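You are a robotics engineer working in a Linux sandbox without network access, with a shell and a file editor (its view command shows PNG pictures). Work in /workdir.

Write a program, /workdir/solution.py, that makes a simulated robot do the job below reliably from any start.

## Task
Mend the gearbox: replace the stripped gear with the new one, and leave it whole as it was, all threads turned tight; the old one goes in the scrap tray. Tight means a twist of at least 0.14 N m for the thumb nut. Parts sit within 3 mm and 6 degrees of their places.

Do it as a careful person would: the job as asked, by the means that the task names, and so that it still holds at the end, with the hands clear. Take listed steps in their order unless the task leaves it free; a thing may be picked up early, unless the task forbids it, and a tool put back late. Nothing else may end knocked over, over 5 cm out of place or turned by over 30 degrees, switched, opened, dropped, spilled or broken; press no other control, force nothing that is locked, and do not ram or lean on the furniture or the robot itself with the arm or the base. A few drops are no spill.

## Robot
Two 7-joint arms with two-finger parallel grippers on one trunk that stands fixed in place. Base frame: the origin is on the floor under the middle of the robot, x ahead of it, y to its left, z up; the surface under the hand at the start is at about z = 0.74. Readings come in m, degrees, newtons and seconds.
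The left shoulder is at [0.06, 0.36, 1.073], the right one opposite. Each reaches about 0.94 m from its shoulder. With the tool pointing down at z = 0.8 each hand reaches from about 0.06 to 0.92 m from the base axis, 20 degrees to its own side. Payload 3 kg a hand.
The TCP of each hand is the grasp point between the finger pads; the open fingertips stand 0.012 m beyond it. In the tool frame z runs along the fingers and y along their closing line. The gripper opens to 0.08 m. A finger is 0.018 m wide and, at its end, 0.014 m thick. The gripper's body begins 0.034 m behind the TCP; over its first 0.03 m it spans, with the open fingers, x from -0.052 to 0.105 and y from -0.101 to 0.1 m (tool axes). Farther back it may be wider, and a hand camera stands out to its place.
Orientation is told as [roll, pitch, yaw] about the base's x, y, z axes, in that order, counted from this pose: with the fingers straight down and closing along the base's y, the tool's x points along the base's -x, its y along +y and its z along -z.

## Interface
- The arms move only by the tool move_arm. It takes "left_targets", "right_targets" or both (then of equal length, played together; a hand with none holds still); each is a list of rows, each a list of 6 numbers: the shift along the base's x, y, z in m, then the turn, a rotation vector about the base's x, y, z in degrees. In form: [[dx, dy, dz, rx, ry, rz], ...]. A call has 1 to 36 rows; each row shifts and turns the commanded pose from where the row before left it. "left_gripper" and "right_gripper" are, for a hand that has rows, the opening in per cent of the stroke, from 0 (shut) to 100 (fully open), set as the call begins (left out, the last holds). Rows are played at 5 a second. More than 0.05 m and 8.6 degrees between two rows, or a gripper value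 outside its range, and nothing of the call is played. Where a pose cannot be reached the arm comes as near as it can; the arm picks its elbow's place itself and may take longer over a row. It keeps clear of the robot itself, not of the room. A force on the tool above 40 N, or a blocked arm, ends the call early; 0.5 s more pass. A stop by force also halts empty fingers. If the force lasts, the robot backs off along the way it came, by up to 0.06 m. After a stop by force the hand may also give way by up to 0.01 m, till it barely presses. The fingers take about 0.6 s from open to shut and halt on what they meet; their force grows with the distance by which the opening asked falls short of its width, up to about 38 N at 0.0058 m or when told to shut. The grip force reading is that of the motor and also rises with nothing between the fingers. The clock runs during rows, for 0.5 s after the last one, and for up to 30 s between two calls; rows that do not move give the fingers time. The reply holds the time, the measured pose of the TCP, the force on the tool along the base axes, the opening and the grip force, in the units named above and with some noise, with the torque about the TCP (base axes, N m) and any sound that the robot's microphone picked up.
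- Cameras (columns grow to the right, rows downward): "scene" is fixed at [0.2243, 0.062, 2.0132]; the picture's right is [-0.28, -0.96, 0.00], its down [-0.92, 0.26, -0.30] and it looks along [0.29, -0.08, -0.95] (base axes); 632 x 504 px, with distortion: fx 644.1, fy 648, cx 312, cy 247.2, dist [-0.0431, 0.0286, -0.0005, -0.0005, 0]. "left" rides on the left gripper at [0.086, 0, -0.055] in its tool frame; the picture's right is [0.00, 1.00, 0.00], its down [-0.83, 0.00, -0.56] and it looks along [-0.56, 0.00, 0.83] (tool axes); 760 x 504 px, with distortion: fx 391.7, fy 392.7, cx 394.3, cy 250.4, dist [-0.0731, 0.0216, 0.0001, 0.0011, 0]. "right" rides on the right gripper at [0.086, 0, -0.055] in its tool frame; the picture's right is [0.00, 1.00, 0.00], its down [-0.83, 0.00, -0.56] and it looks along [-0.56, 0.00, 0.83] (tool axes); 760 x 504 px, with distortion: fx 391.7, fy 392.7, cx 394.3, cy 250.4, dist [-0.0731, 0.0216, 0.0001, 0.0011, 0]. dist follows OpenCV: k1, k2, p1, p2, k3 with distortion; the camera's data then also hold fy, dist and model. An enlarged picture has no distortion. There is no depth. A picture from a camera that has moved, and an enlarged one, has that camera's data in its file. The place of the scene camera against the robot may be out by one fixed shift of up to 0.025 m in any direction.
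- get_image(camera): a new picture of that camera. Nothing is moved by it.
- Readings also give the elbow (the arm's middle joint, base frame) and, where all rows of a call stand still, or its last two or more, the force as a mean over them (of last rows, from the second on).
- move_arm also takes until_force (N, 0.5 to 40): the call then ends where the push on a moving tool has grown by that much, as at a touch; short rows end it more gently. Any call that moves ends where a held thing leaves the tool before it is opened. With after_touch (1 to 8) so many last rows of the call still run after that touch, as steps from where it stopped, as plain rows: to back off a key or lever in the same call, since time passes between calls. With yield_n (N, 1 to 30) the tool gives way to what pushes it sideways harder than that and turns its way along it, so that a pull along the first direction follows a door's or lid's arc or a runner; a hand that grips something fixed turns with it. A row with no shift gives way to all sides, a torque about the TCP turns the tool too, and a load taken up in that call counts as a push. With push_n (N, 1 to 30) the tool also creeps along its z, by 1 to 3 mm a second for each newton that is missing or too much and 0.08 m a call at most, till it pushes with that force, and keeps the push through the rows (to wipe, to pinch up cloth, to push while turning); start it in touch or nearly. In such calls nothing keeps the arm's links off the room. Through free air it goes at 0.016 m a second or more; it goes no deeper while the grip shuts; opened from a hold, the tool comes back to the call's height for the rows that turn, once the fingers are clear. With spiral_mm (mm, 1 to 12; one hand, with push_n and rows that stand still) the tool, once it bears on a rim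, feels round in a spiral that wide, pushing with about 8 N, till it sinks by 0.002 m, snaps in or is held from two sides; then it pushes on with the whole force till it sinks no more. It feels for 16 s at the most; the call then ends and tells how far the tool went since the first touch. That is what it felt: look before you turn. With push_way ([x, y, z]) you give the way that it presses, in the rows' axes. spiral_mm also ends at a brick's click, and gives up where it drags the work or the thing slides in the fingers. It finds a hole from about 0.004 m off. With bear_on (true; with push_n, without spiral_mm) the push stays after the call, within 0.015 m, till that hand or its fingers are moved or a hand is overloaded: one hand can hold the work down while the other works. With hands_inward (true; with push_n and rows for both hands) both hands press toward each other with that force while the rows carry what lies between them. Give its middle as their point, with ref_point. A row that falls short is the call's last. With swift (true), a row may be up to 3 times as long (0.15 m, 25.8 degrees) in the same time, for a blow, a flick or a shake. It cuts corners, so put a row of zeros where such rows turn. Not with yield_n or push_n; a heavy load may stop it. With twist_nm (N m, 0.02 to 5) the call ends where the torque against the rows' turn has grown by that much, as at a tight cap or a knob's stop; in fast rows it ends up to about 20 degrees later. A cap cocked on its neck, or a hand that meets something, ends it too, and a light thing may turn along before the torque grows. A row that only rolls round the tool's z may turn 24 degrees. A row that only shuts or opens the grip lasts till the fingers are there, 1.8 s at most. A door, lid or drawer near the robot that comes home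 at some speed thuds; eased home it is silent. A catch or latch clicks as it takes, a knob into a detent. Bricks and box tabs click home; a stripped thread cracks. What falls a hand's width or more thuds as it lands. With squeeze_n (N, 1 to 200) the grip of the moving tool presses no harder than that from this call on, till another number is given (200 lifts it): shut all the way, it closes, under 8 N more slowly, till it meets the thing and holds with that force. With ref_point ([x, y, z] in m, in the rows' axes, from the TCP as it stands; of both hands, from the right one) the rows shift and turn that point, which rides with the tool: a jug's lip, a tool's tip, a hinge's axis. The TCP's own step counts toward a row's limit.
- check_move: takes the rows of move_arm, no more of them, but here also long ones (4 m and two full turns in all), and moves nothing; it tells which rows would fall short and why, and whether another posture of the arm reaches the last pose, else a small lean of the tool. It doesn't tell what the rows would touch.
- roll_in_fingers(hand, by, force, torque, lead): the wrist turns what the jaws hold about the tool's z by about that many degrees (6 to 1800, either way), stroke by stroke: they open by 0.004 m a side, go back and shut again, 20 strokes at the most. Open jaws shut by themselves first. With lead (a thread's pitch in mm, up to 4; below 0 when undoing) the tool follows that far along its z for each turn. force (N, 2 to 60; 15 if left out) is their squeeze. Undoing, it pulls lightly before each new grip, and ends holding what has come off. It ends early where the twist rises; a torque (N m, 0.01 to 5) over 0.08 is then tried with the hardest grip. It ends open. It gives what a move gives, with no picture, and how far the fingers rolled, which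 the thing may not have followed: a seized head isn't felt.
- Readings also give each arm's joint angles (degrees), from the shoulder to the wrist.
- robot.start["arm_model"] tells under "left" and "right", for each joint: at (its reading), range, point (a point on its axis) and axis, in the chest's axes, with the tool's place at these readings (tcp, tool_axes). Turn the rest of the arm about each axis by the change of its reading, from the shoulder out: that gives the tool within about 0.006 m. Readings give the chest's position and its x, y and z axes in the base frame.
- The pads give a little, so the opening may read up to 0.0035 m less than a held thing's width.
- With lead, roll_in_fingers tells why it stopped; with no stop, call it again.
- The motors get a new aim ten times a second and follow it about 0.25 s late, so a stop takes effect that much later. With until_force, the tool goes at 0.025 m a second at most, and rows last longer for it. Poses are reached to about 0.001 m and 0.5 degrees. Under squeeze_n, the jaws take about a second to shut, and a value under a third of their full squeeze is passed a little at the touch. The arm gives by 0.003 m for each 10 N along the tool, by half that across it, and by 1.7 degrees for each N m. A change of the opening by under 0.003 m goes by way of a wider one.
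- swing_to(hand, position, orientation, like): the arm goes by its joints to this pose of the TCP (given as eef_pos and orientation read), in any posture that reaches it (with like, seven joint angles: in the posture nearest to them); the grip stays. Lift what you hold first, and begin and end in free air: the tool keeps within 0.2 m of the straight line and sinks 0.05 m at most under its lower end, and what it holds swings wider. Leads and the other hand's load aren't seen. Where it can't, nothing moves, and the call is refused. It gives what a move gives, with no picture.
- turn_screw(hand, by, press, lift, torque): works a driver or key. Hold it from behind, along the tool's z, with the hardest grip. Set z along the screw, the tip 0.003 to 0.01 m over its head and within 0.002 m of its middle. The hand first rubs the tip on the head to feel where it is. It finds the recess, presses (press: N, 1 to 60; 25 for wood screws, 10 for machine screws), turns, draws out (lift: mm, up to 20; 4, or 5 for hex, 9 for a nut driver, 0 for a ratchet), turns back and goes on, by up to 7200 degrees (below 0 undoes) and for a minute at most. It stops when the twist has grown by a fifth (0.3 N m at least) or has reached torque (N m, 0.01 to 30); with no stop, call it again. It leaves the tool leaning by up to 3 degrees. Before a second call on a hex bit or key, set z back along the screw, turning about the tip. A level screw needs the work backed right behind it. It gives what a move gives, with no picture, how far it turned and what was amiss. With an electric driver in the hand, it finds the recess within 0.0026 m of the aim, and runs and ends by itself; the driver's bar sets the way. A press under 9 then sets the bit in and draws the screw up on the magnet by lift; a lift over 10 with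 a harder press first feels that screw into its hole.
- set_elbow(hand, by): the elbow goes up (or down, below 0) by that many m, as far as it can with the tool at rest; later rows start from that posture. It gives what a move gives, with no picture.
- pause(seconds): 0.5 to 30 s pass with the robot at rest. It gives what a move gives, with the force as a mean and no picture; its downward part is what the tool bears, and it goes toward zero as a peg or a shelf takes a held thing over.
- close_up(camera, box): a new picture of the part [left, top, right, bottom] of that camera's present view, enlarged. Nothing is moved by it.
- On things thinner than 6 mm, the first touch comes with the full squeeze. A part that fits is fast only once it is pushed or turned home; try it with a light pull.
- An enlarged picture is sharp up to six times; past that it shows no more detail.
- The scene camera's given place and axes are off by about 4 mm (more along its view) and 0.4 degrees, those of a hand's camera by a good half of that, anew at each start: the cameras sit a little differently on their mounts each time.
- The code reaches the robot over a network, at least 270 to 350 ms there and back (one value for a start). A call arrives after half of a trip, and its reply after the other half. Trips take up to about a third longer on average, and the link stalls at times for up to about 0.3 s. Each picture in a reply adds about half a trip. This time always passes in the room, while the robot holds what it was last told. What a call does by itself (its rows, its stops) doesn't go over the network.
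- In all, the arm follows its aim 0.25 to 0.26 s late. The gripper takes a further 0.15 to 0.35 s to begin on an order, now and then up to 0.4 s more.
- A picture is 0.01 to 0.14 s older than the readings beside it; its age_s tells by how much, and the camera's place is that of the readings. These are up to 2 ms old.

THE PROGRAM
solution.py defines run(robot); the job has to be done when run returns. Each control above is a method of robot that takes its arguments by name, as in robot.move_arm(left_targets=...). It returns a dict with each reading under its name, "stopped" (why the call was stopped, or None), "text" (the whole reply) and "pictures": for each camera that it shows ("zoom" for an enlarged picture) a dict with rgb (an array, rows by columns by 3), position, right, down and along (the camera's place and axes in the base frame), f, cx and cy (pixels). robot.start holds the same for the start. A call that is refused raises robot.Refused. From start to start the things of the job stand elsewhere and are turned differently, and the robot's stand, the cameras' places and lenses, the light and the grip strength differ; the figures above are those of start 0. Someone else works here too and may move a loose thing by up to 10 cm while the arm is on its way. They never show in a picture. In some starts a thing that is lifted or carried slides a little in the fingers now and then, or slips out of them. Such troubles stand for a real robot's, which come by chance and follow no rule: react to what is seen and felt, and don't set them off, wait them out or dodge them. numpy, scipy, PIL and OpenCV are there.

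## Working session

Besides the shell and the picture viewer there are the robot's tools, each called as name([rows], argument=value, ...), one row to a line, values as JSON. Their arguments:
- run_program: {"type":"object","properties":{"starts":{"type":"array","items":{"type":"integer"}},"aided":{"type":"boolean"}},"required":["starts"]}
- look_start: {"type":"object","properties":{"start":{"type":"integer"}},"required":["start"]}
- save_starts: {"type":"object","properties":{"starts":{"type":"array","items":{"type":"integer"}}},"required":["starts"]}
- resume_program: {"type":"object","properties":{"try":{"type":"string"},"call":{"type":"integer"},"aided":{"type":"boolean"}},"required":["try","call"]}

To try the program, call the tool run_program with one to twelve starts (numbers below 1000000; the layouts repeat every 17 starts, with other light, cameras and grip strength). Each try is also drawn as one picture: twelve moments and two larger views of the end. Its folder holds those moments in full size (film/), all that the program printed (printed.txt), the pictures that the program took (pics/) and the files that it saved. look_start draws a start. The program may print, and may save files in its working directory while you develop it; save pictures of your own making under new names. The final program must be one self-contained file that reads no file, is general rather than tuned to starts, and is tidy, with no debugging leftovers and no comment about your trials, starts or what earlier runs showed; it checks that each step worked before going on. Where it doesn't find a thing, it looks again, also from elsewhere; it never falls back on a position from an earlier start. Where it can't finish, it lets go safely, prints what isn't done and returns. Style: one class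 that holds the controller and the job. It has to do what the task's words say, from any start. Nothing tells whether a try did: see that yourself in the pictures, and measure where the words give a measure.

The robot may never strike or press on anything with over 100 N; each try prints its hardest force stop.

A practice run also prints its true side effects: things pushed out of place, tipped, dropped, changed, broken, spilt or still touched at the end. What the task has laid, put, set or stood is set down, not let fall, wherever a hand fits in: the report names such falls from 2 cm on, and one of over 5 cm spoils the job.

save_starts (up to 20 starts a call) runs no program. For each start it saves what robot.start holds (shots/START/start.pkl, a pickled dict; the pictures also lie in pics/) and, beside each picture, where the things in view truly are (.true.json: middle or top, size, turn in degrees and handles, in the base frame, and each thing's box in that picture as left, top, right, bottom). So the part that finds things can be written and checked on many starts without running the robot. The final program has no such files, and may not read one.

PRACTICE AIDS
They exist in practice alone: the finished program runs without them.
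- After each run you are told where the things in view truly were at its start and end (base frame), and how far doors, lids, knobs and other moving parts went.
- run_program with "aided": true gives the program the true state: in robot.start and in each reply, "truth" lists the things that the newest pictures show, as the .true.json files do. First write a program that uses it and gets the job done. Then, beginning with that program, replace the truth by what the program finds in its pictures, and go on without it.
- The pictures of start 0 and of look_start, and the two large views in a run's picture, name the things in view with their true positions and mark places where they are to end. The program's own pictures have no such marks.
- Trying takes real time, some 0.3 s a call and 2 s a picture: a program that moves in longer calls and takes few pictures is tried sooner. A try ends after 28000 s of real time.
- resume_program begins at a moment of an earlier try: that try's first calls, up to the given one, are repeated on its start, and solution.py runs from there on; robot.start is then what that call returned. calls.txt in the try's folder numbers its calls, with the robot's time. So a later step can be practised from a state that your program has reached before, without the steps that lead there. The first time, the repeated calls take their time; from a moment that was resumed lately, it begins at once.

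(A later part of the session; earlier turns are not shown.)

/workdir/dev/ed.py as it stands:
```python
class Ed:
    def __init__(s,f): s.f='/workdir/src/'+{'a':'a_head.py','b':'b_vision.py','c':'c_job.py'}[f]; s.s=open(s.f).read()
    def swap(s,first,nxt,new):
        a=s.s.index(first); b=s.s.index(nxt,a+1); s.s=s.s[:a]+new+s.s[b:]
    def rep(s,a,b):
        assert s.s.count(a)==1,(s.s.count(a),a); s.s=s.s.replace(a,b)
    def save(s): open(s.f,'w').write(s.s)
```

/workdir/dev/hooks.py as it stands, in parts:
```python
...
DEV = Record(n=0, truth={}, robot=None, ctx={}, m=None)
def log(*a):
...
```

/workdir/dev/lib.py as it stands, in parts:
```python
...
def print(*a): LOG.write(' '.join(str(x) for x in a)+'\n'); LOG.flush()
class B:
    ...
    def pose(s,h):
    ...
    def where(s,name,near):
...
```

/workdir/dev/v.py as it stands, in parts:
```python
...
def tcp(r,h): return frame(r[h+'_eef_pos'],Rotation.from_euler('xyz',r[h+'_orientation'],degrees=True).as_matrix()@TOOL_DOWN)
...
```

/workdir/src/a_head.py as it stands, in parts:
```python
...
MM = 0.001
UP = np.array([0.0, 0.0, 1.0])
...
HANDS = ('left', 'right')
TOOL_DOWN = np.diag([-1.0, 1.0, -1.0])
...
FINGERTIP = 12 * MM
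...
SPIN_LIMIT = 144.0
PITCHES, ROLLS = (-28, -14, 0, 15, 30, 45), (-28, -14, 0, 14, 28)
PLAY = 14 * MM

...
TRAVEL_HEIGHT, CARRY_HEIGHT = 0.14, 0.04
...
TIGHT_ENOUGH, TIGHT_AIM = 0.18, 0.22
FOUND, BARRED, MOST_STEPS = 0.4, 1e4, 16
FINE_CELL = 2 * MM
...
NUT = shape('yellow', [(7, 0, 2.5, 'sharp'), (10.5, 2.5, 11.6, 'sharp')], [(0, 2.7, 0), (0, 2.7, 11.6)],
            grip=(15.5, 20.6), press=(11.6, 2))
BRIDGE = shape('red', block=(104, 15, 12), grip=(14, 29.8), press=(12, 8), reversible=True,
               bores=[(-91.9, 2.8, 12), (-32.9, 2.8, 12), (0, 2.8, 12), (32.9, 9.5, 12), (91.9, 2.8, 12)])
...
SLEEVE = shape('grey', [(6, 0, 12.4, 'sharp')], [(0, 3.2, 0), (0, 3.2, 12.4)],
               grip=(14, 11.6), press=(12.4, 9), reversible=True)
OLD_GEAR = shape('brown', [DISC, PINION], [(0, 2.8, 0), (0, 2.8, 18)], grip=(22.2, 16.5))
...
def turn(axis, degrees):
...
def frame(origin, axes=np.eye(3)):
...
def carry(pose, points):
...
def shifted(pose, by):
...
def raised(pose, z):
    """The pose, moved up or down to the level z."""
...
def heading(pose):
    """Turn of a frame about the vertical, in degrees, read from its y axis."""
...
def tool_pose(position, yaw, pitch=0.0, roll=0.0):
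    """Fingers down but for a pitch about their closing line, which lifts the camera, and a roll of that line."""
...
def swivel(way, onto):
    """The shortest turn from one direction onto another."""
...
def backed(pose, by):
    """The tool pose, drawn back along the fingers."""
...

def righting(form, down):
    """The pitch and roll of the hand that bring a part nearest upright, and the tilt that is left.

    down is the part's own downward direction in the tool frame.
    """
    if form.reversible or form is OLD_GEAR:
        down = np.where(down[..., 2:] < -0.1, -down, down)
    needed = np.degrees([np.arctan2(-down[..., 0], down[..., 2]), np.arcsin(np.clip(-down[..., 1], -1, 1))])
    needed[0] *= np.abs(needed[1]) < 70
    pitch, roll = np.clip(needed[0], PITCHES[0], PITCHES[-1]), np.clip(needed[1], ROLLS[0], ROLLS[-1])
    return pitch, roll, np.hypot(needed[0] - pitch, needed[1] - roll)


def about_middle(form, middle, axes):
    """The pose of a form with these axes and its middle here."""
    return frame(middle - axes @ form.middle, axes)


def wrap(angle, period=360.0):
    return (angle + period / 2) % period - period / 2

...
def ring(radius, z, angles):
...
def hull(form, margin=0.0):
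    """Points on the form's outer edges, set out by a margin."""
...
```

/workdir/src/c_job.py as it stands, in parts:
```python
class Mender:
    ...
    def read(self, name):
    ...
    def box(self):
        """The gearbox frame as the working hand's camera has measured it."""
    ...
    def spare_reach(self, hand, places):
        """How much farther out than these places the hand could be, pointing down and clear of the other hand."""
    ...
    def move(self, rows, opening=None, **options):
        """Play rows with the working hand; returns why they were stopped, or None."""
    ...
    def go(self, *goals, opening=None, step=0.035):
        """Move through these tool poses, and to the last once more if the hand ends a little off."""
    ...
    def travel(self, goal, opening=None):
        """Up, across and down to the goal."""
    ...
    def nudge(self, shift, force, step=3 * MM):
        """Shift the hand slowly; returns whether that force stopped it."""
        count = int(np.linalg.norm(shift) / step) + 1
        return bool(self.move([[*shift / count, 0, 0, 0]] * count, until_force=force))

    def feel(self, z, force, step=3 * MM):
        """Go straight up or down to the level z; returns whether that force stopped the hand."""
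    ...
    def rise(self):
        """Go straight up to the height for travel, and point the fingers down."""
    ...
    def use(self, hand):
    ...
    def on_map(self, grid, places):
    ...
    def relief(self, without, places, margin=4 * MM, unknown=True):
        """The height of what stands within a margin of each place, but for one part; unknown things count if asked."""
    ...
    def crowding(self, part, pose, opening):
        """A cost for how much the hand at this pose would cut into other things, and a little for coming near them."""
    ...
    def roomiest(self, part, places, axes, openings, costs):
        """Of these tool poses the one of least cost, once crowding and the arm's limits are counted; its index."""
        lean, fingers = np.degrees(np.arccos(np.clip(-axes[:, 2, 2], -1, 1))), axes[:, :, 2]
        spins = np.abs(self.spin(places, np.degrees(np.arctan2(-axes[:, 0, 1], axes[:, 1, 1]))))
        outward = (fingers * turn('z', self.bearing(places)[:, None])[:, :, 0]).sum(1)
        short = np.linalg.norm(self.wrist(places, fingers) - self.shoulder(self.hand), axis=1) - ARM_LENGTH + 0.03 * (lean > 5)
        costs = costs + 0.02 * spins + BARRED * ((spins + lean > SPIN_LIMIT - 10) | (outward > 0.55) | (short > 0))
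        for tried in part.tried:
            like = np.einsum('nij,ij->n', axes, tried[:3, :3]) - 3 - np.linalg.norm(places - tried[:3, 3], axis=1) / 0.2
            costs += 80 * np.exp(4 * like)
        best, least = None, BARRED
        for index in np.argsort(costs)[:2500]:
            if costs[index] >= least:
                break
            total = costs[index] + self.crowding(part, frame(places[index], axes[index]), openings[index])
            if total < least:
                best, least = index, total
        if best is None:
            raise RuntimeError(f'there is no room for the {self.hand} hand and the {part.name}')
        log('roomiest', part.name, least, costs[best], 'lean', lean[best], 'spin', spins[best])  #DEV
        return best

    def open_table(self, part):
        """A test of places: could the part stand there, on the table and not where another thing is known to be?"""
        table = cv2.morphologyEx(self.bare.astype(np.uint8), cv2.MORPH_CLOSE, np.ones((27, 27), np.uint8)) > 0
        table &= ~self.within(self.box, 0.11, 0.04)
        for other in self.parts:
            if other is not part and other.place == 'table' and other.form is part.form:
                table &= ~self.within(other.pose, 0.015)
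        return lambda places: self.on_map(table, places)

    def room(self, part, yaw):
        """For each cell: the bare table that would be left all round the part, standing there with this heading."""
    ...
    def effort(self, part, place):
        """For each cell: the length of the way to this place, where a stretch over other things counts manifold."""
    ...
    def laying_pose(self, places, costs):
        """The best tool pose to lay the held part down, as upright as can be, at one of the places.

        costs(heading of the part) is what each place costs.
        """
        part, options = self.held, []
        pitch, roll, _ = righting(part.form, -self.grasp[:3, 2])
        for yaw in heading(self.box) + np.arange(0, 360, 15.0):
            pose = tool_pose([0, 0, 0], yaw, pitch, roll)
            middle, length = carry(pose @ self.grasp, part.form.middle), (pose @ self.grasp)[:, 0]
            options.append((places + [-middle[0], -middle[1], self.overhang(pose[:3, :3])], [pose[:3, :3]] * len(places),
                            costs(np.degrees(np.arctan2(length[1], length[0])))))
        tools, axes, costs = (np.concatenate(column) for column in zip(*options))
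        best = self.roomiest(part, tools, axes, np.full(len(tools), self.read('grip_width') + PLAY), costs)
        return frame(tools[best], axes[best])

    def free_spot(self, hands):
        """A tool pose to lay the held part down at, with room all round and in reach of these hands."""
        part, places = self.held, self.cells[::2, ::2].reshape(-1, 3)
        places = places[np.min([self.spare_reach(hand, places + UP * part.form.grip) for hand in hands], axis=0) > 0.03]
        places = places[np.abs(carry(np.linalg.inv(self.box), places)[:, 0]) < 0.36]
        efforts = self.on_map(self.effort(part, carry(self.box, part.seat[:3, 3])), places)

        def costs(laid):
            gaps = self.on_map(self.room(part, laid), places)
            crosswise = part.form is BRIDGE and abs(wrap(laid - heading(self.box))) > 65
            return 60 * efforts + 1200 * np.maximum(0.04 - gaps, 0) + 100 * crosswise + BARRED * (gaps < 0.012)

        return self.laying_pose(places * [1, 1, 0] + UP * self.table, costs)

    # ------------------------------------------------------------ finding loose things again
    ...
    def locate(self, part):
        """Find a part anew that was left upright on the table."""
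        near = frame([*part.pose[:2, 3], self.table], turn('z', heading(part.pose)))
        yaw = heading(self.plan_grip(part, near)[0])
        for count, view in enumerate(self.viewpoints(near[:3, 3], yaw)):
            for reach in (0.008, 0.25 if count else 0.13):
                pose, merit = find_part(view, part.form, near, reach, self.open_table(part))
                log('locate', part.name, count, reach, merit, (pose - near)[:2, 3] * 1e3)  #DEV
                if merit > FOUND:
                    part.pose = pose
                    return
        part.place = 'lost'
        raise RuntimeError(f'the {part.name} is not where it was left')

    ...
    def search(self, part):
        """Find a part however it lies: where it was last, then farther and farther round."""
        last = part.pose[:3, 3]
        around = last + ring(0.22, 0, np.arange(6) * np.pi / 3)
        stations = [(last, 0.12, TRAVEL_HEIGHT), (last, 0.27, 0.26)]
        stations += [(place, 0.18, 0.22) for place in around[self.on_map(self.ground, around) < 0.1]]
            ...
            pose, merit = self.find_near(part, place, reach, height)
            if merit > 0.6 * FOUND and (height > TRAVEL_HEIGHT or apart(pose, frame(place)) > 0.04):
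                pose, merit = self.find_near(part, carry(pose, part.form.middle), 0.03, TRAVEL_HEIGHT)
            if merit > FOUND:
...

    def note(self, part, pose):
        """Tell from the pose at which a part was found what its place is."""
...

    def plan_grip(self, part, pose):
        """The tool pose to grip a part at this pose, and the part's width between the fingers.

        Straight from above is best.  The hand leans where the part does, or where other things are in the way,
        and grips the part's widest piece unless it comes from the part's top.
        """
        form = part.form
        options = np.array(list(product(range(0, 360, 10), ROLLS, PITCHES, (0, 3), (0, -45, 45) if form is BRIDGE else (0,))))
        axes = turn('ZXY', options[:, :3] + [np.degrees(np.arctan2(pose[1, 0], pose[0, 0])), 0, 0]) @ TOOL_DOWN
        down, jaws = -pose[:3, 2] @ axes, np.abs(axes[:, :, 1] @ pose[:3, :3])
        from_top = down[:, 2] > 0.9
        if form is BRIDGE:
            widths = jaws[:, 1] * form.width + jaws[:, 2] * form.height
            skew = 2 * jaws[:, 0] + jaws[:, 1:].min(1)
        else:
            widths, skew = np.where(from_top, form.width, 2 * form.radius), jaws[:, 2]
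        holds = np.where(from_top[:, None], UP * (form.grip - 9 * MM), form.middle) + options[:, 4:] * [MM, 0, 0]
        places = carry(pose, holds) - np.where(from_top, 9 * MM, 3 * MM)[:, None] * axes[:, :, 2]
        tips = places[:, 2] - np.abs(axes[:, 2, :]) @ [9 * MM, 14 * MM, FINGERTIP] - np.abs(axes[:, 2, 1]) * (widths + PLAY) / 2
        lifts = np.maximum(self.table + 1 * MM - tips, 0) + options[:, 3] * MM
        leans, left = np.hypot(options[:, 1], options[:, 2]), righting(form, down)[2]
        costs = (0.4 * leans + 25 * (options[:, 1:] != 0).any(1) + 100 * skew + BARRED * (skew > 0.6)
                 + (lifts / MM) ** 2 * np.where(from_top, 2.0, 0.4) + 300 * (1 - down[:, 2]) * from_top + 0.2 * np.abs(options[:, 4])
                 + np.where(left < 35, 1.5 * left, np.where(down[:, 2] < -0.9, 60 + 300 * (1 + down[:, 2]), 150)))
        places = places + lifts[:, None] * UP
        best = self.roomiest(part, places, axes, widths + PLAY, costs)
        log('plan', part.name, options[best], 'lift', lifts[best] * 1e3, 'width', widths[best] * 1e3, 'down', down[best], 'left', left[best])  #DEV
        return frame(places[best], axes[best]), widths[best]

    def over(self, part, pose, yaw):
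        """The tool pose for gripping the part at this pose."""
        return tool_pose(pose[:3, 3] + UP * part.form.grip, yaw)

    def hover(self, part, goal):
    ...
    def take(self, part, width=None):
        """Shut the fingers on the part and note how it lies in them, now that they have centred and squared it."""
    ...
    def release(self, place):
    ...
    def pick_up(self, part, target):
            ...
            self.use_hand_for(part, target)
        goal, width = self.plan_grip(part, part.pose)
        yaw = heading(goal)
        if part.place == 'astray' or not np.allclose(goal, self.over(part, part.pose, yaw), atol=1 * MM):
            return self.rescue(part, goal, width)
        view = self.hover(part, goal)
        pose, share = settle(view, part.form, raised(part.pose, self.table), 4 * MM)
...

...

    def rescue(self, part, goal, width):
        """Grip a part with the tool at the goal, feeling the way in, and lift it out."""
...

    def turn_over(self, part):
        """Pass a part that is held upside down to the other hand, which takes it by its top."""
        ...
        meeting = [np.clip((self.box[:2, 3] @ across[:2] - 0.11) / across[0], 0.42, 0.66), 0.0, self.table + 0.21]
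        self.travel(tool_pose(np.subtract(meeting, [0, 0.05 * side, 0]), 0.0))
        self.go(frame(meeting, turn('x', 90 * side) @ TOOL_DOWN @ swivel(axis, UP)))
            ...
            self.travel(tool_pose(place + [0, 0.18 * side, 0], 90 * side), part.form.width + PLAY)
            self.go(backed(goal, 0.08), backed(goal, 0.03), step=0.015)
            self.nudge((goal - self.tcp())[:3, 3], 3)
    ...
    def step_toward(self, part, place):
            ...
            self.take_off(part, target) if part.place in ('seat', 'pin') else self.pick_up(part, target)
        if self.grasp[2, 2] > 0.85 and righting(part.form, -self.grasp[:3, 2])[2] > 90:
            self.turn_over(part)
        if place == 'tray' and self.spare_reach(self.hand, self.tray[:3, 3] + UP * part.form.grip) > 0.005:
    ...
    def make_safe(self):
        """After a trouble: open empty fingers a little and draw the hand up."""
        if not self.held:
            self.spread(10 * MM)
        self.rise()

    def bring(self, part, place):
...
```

```bash
cd /workdir; grep -v '^  [0-9]\|^steady\|^convey\|TRUE in\|^locate\|^refine' runs/020_start3/log.txt | sed -n '/DROP output/,/DROP sleeve/p' | cut -c1-130 | tr -s ' '; grep -v '^steady\|^convey\|TRUE in\|look\|seconds=0.5\|gripper=100' runs/020_start3/log.txt | awk '$1>=254 && $1<=282' | cut -c1-130
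```

```text
DROP output gear [ 84.7 -50.3 80.63]
TROUBLE let fall
== output gear lost -> table
FOUND 253 output gear merit 0.90 at [ 68.1 -135.15 13.99] tilt 121.80 | true [ 67.89 -137.41 13.98] 125
FOUND 266 output gear merit 0.90 at [ 69.14 -134.33 14.55] tilt 120.28 | true [ 67.89 -137.41 13.98] 125
== output gear astray -> table
roomiest output gear 190.87 185.74 lean 14.00 spin 55.44
plan output gear [170 14 0 0 0] lift 0.00 width 46.20 down [ 0.85 -0.04 -0.53] left 93.98
roomiest output gear 70.16 70.16 lean 28.00 spin 74.13
lay output gear 0.32
== output gear lost -> table
FOUND 290 output gear merit 0.90 at [134.44 -48. 14.46] tilt 122.59 | true [133.13 -49. 13.98] 125
== output gear astray -> table
roomiest output gear 191.47 189.67 lean 0.00 spin 73.45
plan output gear [210 0 0 0 0] lift 0.00 width 46.20 down [ 0.75 0.38 -0.54] left 97.65
roomiest output gear 69.89 69.89 lean 28.00 spin 60.66
lay output gear 2.23
== output gear lost -> table
FOUND 314 output gear merit 0.90 at [149.74 -29.06 8.66] tilt 136.08 | true [148.39 -30.21 13.98] 125
FOUND 328 output gear merit 0.90 at [150.28 -30.24 10.73] tilt 135.42 | true [148.51 -30.88 12.28] 125
== output gear astray -> table
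roomiest output gear 155.80 155.80 lean 0.00 spin 49.42
plan output gear [190 0 0 0 0] lift 0.00 width 46.20 down [ 0.7 0.05 -0.71] left 107.48
roomiest output gear 69.96 69.96 lean 28.00 spin 63.95
lay output gear 2.52
== output gear lost -> table
FOUND 353 output gear merit 0.90 at [148.52 -41.66 14.62] tilt 119.96 | true [147.55 -44.75 13.98] 125
== output gear astray -> table
roomiest output gear 175.40 175.40 lean 0.00 spin 83.82
plan output gear [200 0 0 0 0] lift 0.00 width 46.20 down [ 0.83 0.24 -0.5 ] left 92.93
roomiest output gear 69.95 69.95 lean 28.00 spin 63.32
lay output gear 1.21
== output gear lost -> table
FOUND 377 output gear merit 0.90 at [152.74 -48.39 13.3 ] tilt 121.17 | true [152.99 -50.7 12.98] 124
== output gear astray -> table
roomiest output gear 175.96 161.96 lean 0.00 spin 64.03
plan output gear [180 0 0 0 0] lift 0.00 width 46.20 down [ 0.85 0.11 -0.52] left 93.37
roomiest output gear 69.98 69.98 lean 28.00 spin 65.26
lay output gear 0.40
== output gear lost -> table
FOUND 401 output gear merit 0.90 at [138.1 -38.81 10.43] tilt 134.85 | true [136.04 -39.13 13.98] 125
== output gear astray -> table
roomiest output gear 159.34 156.31 lean 19.70 spin 5.85
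plan output gear [140 14 -14 3 0] lift 4.95 width 46.20 down [ 0.36 -0.24 -0.9 ] left 130.00
handover miss [ 0.23 -0.05 -0.22]
roomiest output gear 58.03 58.03 lean 0.00 spin 1.37
lay output gear 6.83
== output gear lost -> table
FOUND 438 output gear merit 0.90 at [215.28 -9.88 17.51] tilt 2.26 | true [215.76 -10.82 16.28] 0
== blue gear seat -> table
roomiest blue gear 81.99 81.99 lean 0.40 spin 2.76
DROP blue gear [-30.32 -30.13 109.13]
TROUBLE let fall
== blue gear lost -> table
FOUND 466 blue gear merit 0.90 at [-43.1 -80.34 11.44] tilt 143.18 | true [-43.28 -80.35 11.98] 142
FOUND 478 blue gear merit 0.90 at [-43.33 -80.13 11.86] tilt 143.29 | true [-43.28 -80.35 11.98] 142
== blue gear astray -> table
roomiest blue gear 158.46 148.95 lean 15.00 spin 35.22
plan blue gear [50 0 15 3 0] lift 3.00 width 46.20 down [-0.32 -0.23 -0.92] left 115.51
TROUBLE the hand met something on its way down
== blue gear lost -> table
FOUND 497 blue gear merit 0.90 at [-43.37 -80.46 12.14] tilt 143.12 | true [-43.28 -80.35 11.98] 142
== blue gear astray -> table
roomiest blue gear 215.84 193.42 lean 32.83 spin 27.24
plan blue gear [350 14 30 3 0] lift 9.26 width 46.20 down [-0.13 0.2 -0.97] left 127.20
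TROUBLE the fingers did not close on the blue gear
== blue gear lost -> table
FOUND 518 blue gear merit 0.90 at [-98.42 -83.78 11.74] tilt 144.64 | true [-98.7 -84.57 11.98] 144
FOUND 530 blue gear merit 0.90 at [-98.29 -84.21 11.18] tilt 145.10 | true [-98.7 -84.57 11.98] 144
== blue gear astray -> table
roomiest blue gear 115.12 109.85 lean 28.00 spin 62.34
plan blue gear [170 0 -28 0 0] lift 0.00 width 46.20 down [ 0.12 0.08 -0.99] left 145.35
TROUBLE the hand met something on its way down
== blue gear lost -> table
FOUND 547 blue gear merit 0.90 at [-98.65 -83.71 11.7 ] tilt 144.48 | true [-98.7 -84.57 11.98] 144
== blue gear astray -> table
roomiest blue gear 109.80 105.03 lean 30.00 spin 102.59
plan blue gear [350 0 30 0 0] lift 0.00 width 46.20 down [-0.09 -0.04 -0.99] left 129.56
TROUBLE the hand met something on its way down
== blue gear lost -> table
FOUND 565 blue gear merit 0.90 at [-98.22 -84.11 11.33] tilt 145.01 | true [-98.7 -84.57 11.98] 144
== blue gear astray -> table
roomiest blue gear 146.77 146.77 lean 20.41 spin 77.94
plan blue gear [60 14 15 0 0] lift 5.71 width 46.20 down [-0.14 -0.21 -0.97] left 126.58
handover miss [ 0.53 -0.39 -0.56]
roomiest blue gear 165.28 165.28 lean 0.00 spin 6.32
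lay blue gear 1.68
== blue gear lost -> table
FOUND 601 blue gear merit 0.90 at [140.66 -69.54 10.33] tilt 2.41 | true [139.94 -70.69 8.28] 0
== sleeve seat -> table
roomiest sleeve 33.69 33.69 lean 0.40 spin 1.66
DROP sleeve [-35.44 -30.39 100.23]
  267 578.8 l21 gripper=75.2 [  68.6 -148.   139.6] y-44.4 j10 F[0 1 1] T-0.01 w60.1 g0 
  268 583.8 l21 until=4 [  68.6 -147.    39.1] y-44.6 j15 F[ 1  0 -1] T-0.03 w60.1 g0 
  269 585.1 l1  [  68.8 -148.5   38.3] y-44.1 j16 F[0 0 1] T0.02 w60.1 g0 
  270 587.0 l5 until=4 [  65.8 -146.1   25.2] y-44.1 j16 F[0 0 0] T0.01 w60.1 g0 
  271 589.0 l1 squeeze=30 gripper=0 [  65.8 -146.1   25.3] y-44.1 j16 F[0 0 1] T0.02 w46.8 g33 
  272 595.7 l29 until=15 [  65.6 -146.4  169.7] y-44.1 j9 F[ 1 -1  0] T0.0 w46.7 g33 
  273 601.1 l12  [140.7 -71.   71.6] y-27.9 j35 F[ 0  0 -1] T0.0 w46.7 g33 
  274 606.0 l22 until=2.5 [139.7 -70.4  27. ] y-27.9 j36 F[ 0  0 -1] T0.0 w46.7 g33 row 20 (left hand): F changed by as much as wa
  275 607.4 l1 gripper=75.9 [139.7 -70.4  26.9] y-27.9 j36 F[1 0 0] T-0.02 w60.7 g0 
  276 608.8 l3  [136.6 -82.4  48.8] y-27.9 j37 F[0 1 0] T0.02 w60.7 g0 
  277 610.5 l4  [137.6 -82.5 138.7] y-27.9 j32 F[-1  1  0] T0.01 w60.7 g0 
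  278 612.1 l4  [136.1 -82.8 141.8] y-27.7 j16 F[0 0 0] T0.03 w60.7 g0 
```

```bash
cd /workdir; grep -v '^steady\|^convey\|TRUE in\|look\|seconds=0.5\|gripper=100' runs/020_start3/log.txt | awk '($1>=479 && $1<=483)||($1>=498 && $1<=503)||($1>=531 && $1<=535)||($1>=548 && $1<=552)||($1>=566 && $1<=570)' | cut -c1-110; cat /tmp/bench1.txt
```

```text
  479 1107.4 l10 gripper=75.2 [-38.3 -73.2 141.1] y-40.9 j-6 F[0 1 0] T0.0 w59.8 g0 
  480 1112.4 l21 until=4 [-37.8 -73.8  38.1] y-40.7 j-4 F[ 0  0 -1] T-0.02 w59.8 g0 
  481 1113.5 l1  [-39.1 -73.3  36.2] y-40.7 j-4 F[ 0 -1  0] T-0.04 w59.8 g0 
  482 1115.0 l5 until=4 [-39.6 -73.9  35.2] y-40.7 j-4 F[ 0 -1  0] T-0.01 w59.8 g0 row 3 (left hand): F change
  483 1116.4 l1 gripper=87.2 [-39.6 -73.9  35.2] y-40.7 j-4 F[0 0 0] T-0.01 w70.0 g0 
  498 1148.3 l19 gripper=75.2 [-30.7 -77.  140.5] y-55.9 j-14 F[0 1 1] T-0.02 w59.6 g0 
  499 1153.1 l20 until=4 [-30.6 -75.5  42.9] y-56.1 j-11 F[ 1 -1  0] T0.03 w59.6 g0 
  500 1154.2 l1  [-30.3 -75.5  41.4] y-55.3 j-11 F[0 1 1] T0.0 w59.6 g0 
  501 1156.3 l6 until=4 [-39.9 -78.1  28.3] y-55.3 j-10 F[0 0 0] T0.01 w59.6 g0 
  502 1158.2 l1 squeeze=30 gripper=0 [-39.8 -77.2  30.3] y-55.5 j-11 F[ 1 -1  6] T0.03 w2.9 g33 
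  503 1159.9 l1 gripper=16.1 [-39.8 -77.4  30.3] y-55.5 j-11 F[-1  0  0] T-0.02 w12.7 g0 
  531 1213.0 l8 gripper=75.2 [-97.1 -96.3 140.6] y-9.7 j48 F[0 0 1] T-0.02 w59.9 g0 
  532 1218.5 l22 until=4 [-97.4 -96.1  36. ] y-9.6 j64 F[0 0 1] T-0.01 w59.9 g0 row 22 (left hand): F changed 
  533 1220.0 l1 gripper=87.4 [-97.4 -96.2  35.9] y-9.7 j64 F[ 0 -1  0] T-0.02 w70.0 g0 
  534 1221.8 l5  [-97.2 -96.6 138.9] y-9.7 j48 F[0 1 0] T-0.02 w70.0 g0 
  535 1223.5 l4  [-96.7 -95.8 141.3] y-9.7 j22 F[ 1 -1  0] T-0.01 w70.0 g0 
  548 1248.3 l5 gripper=75.2 [-98.5 -99.1 138. ] y169.1 j-114 F[ 0  0 -1] T0.0 w59.9 g0 
  549 1249.4 l1 gripper=75.2 [-98.6 -95.9 141.1] y168.4 j-118 F[0 1 0] T0.04 w59.9 g0 
  550 1255.0 l22 until=4 [-98.4 -94.8  35.5] y168.5 j-106 F[0 0 1] T-0.02 w59.7 g0 row 22 (left hand): F chang
  551 1256.3 l1 gripper=87.1 [-98.4 -94.8  35.5] y168.5 j-106 F[-1  1 -1] T0.01 w69.9 g0 
  552 1258.2 l5  [-99.3 -95.5 139.3] y168.5 j-118 F[0 0 0] T-0.04 w70.0 g0 
  566 1287.8 l24 gripper=75.2 [-98.8 -93.2 139. ] y-146.4 j-92 F[-1  0  0] T0.01 w60.0 g0 
  567 1292.7 l20 until=4 [-97.9 -93.2  39.7] y-146.5 j-84 F[0 0 0] T0.0 w60.0 g0 
  568 1293.8 l1  [-99.  -94.2  39.8] y-146.5 j-84 F[0 0 1] T0.02 w60.0 g0 
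  569 1295.8 l6 until=4 [-99.2 -89.4  24.4] y-146.6 j-84 F[ 1  0 -1] T0.01 w60.0 g0 
  570 1297.9 l1 squeeze=30 gripper=0 [-98.9 -88.8  25. ] y-146.5 j-83 F[0 1 1] T0.0 w45.7 g33 
```

```bash
cd /workdir; python - <<'E'
exec(open('/workdir/dev/ed.py').read())
e=Ed('a')
e.rep("FOUND, BARRED, MOST_STEPS = 0.4, 1e4, 16","FOUND, FOUND_FALLEN, MOST_STEPS = 0.4, 0.33, 16\nCRAMPED, BARRED = 300.0, 1e4")
e.swap("def righting(","def about_middle",'''def righting(form, down):
    """The pitch and roll of the hand that bring a part nearest upright, and the tilt that is left.

    down is the part's own downward direction in the tool frame.  Where the part would topple anyway, both are 0.
    """
    if form.reversible or form is OLD_GEAR:
        down = np.where(down[..., 2:] < -0.1, -down, down)
    needed = np.degrees([np.arctan2(-down[..., 0], down[..., 2]), np.arcsin(np.clip(-down[..., 1], -1, 1))])
    needed[0] *= np.abs(needed[1]) < 70
    pitch, roll = np.clip(needed[0], PITCHES[0], PITCHES[-1]), np.clip(needed[1], ROLLS[0], ROLLS[-1])
    left = np.hypot(needed[0] - pitch, needed[1] - roll)
    return pitch * (left < TOPPLE), roll * (left < TOPPLE), left


def passable(form, down):
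    """Whether a part is held upside down, and so that the other hand can get at its top."""
    return (-down[..., 2] > np.where(down[..., 0] > 0, 0.5, 0.9)) & (not form.reversible and form is not OLD_GEAR)


''')
e.rep("PLAY = 14 * MM","PLAY, TOPPLE = 14 * MM, 40.0")
e.save()
e=Ed('c')
e.rep("""        \"\"\"Shift the hand slowly; returns whether that force stopped it.\"\"\"
        count = int(np.linalg.norm(shift) / step) + 1
        return bool(self.move([[*shift / count, 0, 0, 0]] * count, until_force=force))
""","""        \"\"\"Shift the hand slowly; returns whether that force stopped it short.\"\"\"
        count, goal = int(np.linalg.norm(shift) / step) + 1, self.tcp()[:3, 3] + shift
        stopped = self.move([[*shift / count, 0, 0, 0]] * count, until_force=force)
        return bool(stopped) and (goal - self.tcp()[:3, 3]) @ shift > 1.5 * MM * np.linalg.norm(shift)
""")
e.rep("once crowding and the arm's limits are counted; its index.","once crowding and the arm's limits are counted, and that cost.")
e.rep("""        costs = costs + 0.02 * spins + BARRED * ((spins + lean > SPIN_LIMIT - 10) | (outward > 0.55) | (short > 0))
""","""        barred = (spins + lean > SPIN_LIMIT - 10) | (outward > 0.55) | (short > 0) | (self.spare_reach(self.hand, places) < -0.02)
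        costs = costs + 0.02 * spins + BARRED * barred
""")
e.swap("        best, least = None, BARRED\n","    def open_table","""        best, least = costs.argmin(), BARRED
        for index in np.argsort(costs)[:2500]:
            if costs[index] >= least:
                break
            total = costs[index] + self.crowding(part, frame(places[index], axes[index]), openings[index])
            if total < least:
                best, least = index, total
        log('roomiest', part.name, least, costs[best], 'lean', lean[best], 'spin', spins[best])  #DEV
        return Record(pose=frame(places[best], axes[best]), opening=openings[best], cost=least, index=best)

""")
e.rep("""        costs(heading of the part) is what each place costs.""","""        costs(heading) is what each place costs if a bar, or the axis of a round part, points that way.""")
e.rep("(pose @ self.grasp)[:, 0]\n","(pose @ self.grasp)[:, 2 * (part.form is not BRIDGE)]\n")
e.rep("""        best = self.roomiest(part, tools, axes, np.full(len(tools), self.read('grip_width') + PLAY), costs)
        return frame(tools[best], axes[best])
""","""        best = self.roomiest(part, tools, axes, np.full(len(tools), self.read('grip_width') + PLAY), costs)
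        if best.cost >= BARRED:
            raise RuntimeError(f'there is no room to lay the {part.name} down')
        return best.pose
""")
e.rep("""        efforts = self.on_map(self.effort(part, carry(self.box, part.seat[:3, 3])), places)

        def costs(laid):
            gaps = self.on_map(self.room(part, laid), places)
            crosswise = part.form is BRIDGE and abs(wrap(laid - heading(self.box))) > 65
            return 60 * efforts + 1200 * np.maximum(0.04 - gaps, 0) + 100 * crosswise + BARRED * (gaps < 0.012)
""","""        efforts = self.on_map(self.effort(part, carry(self.box, part.seat[:3, 3])), places)
        lying = righting(part.form, -self.grasp[:3, 2])[2] > TOPPLE

        def costs(laid):
            gaps, off = self.on_map(self.room(part, laid), places), laid - heading(self.box)
            crosswise = abs(wrap(off)) > 65 if part.form is BRIDGE else lying and abs(wrap(off, 180)) > 20
            cramped = np.maximum(0.04 + 0.03 * self.askew - gaps, 0)
            return 60 * efforts + 1200 * cramped + 100 * crosswise + BARRED * (gaps < 0.012)
""")
e.rep("yaw = heading(self.plan_grip(part, near)[0])","yaw = heading(self.plan_grip(part, near).pose)")
e.rep("if merit > 0.6 * FOUND and (height","if merit > 0.7 * FOUND_FALLEN and (height")
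e.rep("""            if merit > FOUND:
                return self.note(part, pose)""","""            if merit > FOUND_FALLEN:
                return self.note(part, pose)""")
e.swap("    def plan_grip","    def over(",'''    def plan_grip(self, part, pose):
        """The tool pose and the opening to grip a part at this pose, and the cost of that.

        Straight from above is best.  The hand leans where the part does, or where other things are in the way,
        and grips the part's widest piece unless it comes from the part's top.
        """
        form = part.form
        options = np.array(list(product(range(0, 360, 10), ROLLS, PITCHES, (0, 3), (0, -45, 45) if form is BRIDGE else (0,))))
        axes = turn('ZXY', options[:, :3] + [np.degrees(np.arctan2(pose[1, 0], pose[0, 0])), 0, 0]) @ TOOL_DOWN
        down, jaws = -pose[:3, 2] @ axes, np.abs(axes[:, :, 1] @ pose[:3, :3])
        from_top = down[:, 2] > 0.9
        if form is BRIDGE:
            widths = jaws[:, 1] * form.width + jaws[:, 2] * form.height
            skew = 2 * jaws[:, 0] + jaws[:, 1:].min(1)
        else:
            widths = np.where(from_top, form.width, 2 * form.radius * np.sqrt(1.0001 - jaws[:, 2] ** 2) + form.height * jaws[:, 2])
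            skew = np.minimum(jaws[:, 2], 0.5 if form in (SLEEVE, NUT) else 1.0)
        holds = carry(pose, np.where(from_top[:, None], UP * (form.grip - 9 * MM), form.middle) + options[:, 4:] * [MM, 0, 0])
        places = holds - np.where(from_top, 9 * MM, 3 * MM)[:, None] * axes[:, :, 2]
        tips = places[:, 2] - np.abs(axes[:, 2, :]) @ [9 * MM, 14 * MM, FINGERTIP] - np.abs(axes[:, 2, 1]) * (widths + PLAY) / 2
        lifts = np.maximum(self.table - tips, 0) + options[:, 3] * MM
        places = places + lifts[:, None] * UP
        inside = np.abs(np.einsum('ni,nij->nj', holds - places, axes))
        missed = (inside[:, :2] > [6.5 * MM, 3 * MM]).any(1) | (inside[:, 2] > np.where(from_top, 13 * MM, 9.5 * MM))
        left = righting(form, down)[2]
        costs = (0.4 * np.hypot(options[:, 1], options[:, 2]) + 25 * (options[:, 1:] != 0).any(1) + 0.2 * np.abs(options[:, 4])
                 + 100 * skew + BARRED * ((skew > 0.6) | missed) + (lifts / MM) ** 2 * np.where(from_top, 2.0, 0.4)
                 + 300 * (1 - down[:, 2]) * from_top + np.where(left < TOPPLE - 5, 1.5 * left, np.where(passable(form, down), 70, 160)))
        plan = self.roomiest(part, places, axes, widths + PLAY, costs)
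        log('plan', part.name, options[plan.index], 'lift', lifts[plan.index] * 1e3, 'width', widths[plan.index] * 1e3, 'down', down[plan.index], 'left', left[plan.index])  #DEV
        return plan

''')
e.rep("""        goal, width = self.plan_grip(part, part.pose)
        yaw = heading(goal)
        if part.place == 'astray' or not np.allclose(goal, self.over(part, part.pose, yaw), atol=1 * MM):
            return self.rescue(part, goal, width)
""","""        plan = self.plan_grip(part, part.pose)
        goal, yaw = plan.pose, heading(plan.pose)
        if part.place == 'astray' or plan.cost > CRAMPED or not np.allclose(goal, self.over(part, part.pose, yaw), atol=1 * MM):
            return self.rescue(part)
""")
e.swap("    def rescue(","    def turn_over",'''    def best_plan(self, planner):
        """Plan with each hand, and go on with the one whose plan costs less; returns that plan."""
        working, plans = self.hand, {}
        for hand in HANDS:
            self.hand = hand
            plans[hand] = planner()
        self.hand = working
        self.use(min(HANDS, key=lambda hand: plans[hand].cost + 20 * (hand != working)))
        return plans[self.hand]

    def rescue(self, part):
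        """Grip a part however it lies, feeling the way in, and lift it out; if it lies too cramped, drag it clear."""
        plan, part.place = self.best_plan(lambda: self.plan_grip(part, part.pose)), 'lost'
        if plan.cost > CRAMPED:
            return self.drag(part)
        goal, jaws = plan.pose, plan.pose[:3, 1]
        part.tried.append(goal)
        near = shifted(goal, 0.02 * (UP - jaws[2] * jaws))
        self.travel(raised(near, self.table + TRAVEL_HEIGHT), plan.opening)
        if not self.feel(near[2, 3], 4, 4.5 * MM):
            self.go(near)
            self.nudge((goal - self.tcp())[:3, 3], 3)
        if np.linalg.norm((goal - self.tcp())[:3, 3]) > 4 * MM:
            raise RuntimeError('the hand met something on its way down')
        self.take(part, plan.opening - PLAY)
        if self.feel(self.table + TRAVEL_HEIGHT + 0.03, 15, 4.5 * MM):
            self.release('lost')
            part.tried.append(goal)
            raise RuntimeError(f'the {part.name} is caught')

    def way_out(self, part):
        """The level shift, along a free path, that gives a part most room."""
        points = carry(part.pose, hull(part.form))
        shifts = ring(1, 0, np.arange(16) * np.pi / 8)[:, None] * np.arange(15, 55, 5)[:, None] * MM
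        moved, foot = points + shifts[:, :, None], points[:, 2].min() - self.table + 6 * MM
        blocked, *near = ((self.relief(part, moved, margin * MM) > foot).mean(-1) for margin in (-1.5, 8, 20, 35))
        costs = 20 * np.cumsum(blocked + (~self.on_map(self.bare, moved)).mean(-1), axis=1) + sum(near)
        return shifts.reshape(-1, 3)[costs.argmin()]

    def drag(self, part):
        """Draw a part toward the open, with the shut fingertips pressed lightly on its top."""
        points = carry(part.pose, hull(part.form))
        top = points[points[:, 2] > points[:, 2].max() - 1.5 * MM].mean(0)
        options = np.array(list(product(range(0, 360, 10), PITCHES, (-7, 0, 7), (-11, 0, 11), (0, -45, 45) if part.form is BRIDGE else (0,))))
        options = options[(options[:, 1] == 0) | (options[:, 2] == -7 * np.sign(options[:, 1]))]
        axes = turn('ZY', options[:, :2]) @ TOOL_DOWN
        touches = np.c_[options[:, 2:4] * MM, np.full(len(options), FINGERTIP)]
        places = top + options[:, 4:] * MM * part.pose[:3, 0] - np.einsum('nij,nj->ni', axes, touches)
        costs = np.abs(options[:, 1:]) @ [0.5, 2, 1, 0.3]
        goal = self.best_plan(lambda: self.roomiest(part, places, axes, np.zeros(len(places)), costs)).pose
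        shift = self.way_out(part)
        log('drag', part.name, shift @ self.box[:3, :3] * 1e3)  #DEV
        self.travel(raised(goal, self.table + TRAVEL_HEIGHT), 1 * MM)
        if not self.feel(goal[2, 3] + 0.01, 4, 4.5 * MM):
            self.go(shifted(goal, UP * 0.008))
            self.feel(goal[2, 3] - 4 * MM, 2, 2 * MM)
        part.tried = [goal]
        if abs(self.tcp()[2, 3] - goal[2, 3]) > 5 * MM:
            raise RuntimeError('the hand met something on its way down')
        count = int(np.linalg.norm(shift) / (2.5 * MM))
        self.move([[*shift / count, 0, 0, 0]] * count + [[0] * 6] * 2, push_n=4, push_way=[0, 0, -1])
        self.feel(self.tcp()[2, 3] + 0.01, 10)
        part.pose = shifted(part.pose, shift)
        self.rise()

''')
e.swap("        self.travel(tool_pose(np.subtract(meeting","            self.go(backed(goal, 0.08)","""        yaw = 90 * side * np.copysign(1, axis[0] - 0.2)
        self.travel(tool_pose(np.subtract(meeting, [0, 0.05 * side, 0]), yaw))
        self.go(frame(meeting, turn('ZX', [0, 90 * side]) @ turn('z', -yaw) @ TOOL_DOWN @ swivel(axis, UP)))
        place = carry(self.tcp() @ self.grasp, UP * part.form.grip)
        goal = frame(place, turn('x', -90 * side) @ TOOL_DOWN)
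        self.held, self.hand = None, taker
        try:
            self.travel(tool_pose(place + [0, 0.18 * side, 0], 0.0), part.form.width + PLAY)
""")
e.rep("""        if self.grasp[2, 2] > 0.85 and righting(part.form, -self.grasp[:3, 2])[2] > 90:
""","""        if not self.held:
            return None
        if passable(part.form, -self.grasp[:3, 2]):
""")
e.save()
E
python - <<'E'
exec(open('/workdir/dev/v.py').read())
for side in (1,-1):
  for ax in (-0.82,0,0.4):
    axis=np.array([ax,0,np.sqrt(1-ax*ax)])
    for yaw in (90,-90):
        R=turn('x',90*side)@turn('z',yaw)@TOOL_DOWN@swivel(axis,UP)
        print(side,ax,yaw,'fingers',R[:,2].round(2),'camera',R[:,0].round(2),'axis',(R@axis).round(2),'head',round(heading(frame([0,0,0],R))))
E
cat /tmp/bench1.txt
```

```text
1 -0.82 90 fingers [-0.    0.57 -0.82] camera [-0.   -0.82 -0.57] axis [0. 1. 0.] head 90
1 -0.82 -90 fingers [-0.    0.57  0.82] camera [-0.   -0.82  0.57] axis [ 0.  1. -0.] head -90
1 0 90 fingers [ 0.  1. -0.] camera [-0. -0. -1.] axis [ 0.  1. -0.] head 90
1 0 -90 fingers [ 0.  1. -0.] camera [-0.  0.  1.] axis [ 0.  1. -0.] head -90
1 0.4 90 fingers [0.   0.92 0.4 ] camera [-0.    0.4  -0.92] axis [-0.  1. -0.] head 90
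1 0.4 -90 fingers [ 0.    0.92 -0.4 ] camera [-0.    0.4   0.92] axis [-0.  1.  0.] head -90
-1 -0.82 90 fingers [-0.   -0.57  0.82] camera [-0.    0.82  0.57] axis [ 0. -1. -0.] head 90
-1 -0.82 -90 fingers [-0.   -0.57 -0.82] camera [-0.    0.82 -0.57] axis [ 0. -1.  0.] head -90
-1 0 90 fingers [ 0. -1. -0.] camera [-0. -0.  1.] axis [ 0. -1. -0.] head 90
-1 0 -90 fingers [ 0. -1. -0.] camera [-0.  0. -1.] axis [ 0. -1. -0.] head -90
-1 0.4 90 fingers [ 0.   -0.92 -0.4 ] camera [-0.   -0.4   0.92] axis [-0. -1.  0.] head 90
-1 0.4 -90 fingers [ 0.   -0.92  0.4 ] camera [-0.   -0.4  -0.92] axis [-0. -1. -0.] head -90
```

```bash
cd /workdir && cat /tmp/bench1.txt | tail -120; ps aux | grep python | head
```

```text
agent    23024  0.0  0.0   4320  2688 ?        S    02:25   0:00 grep python
```

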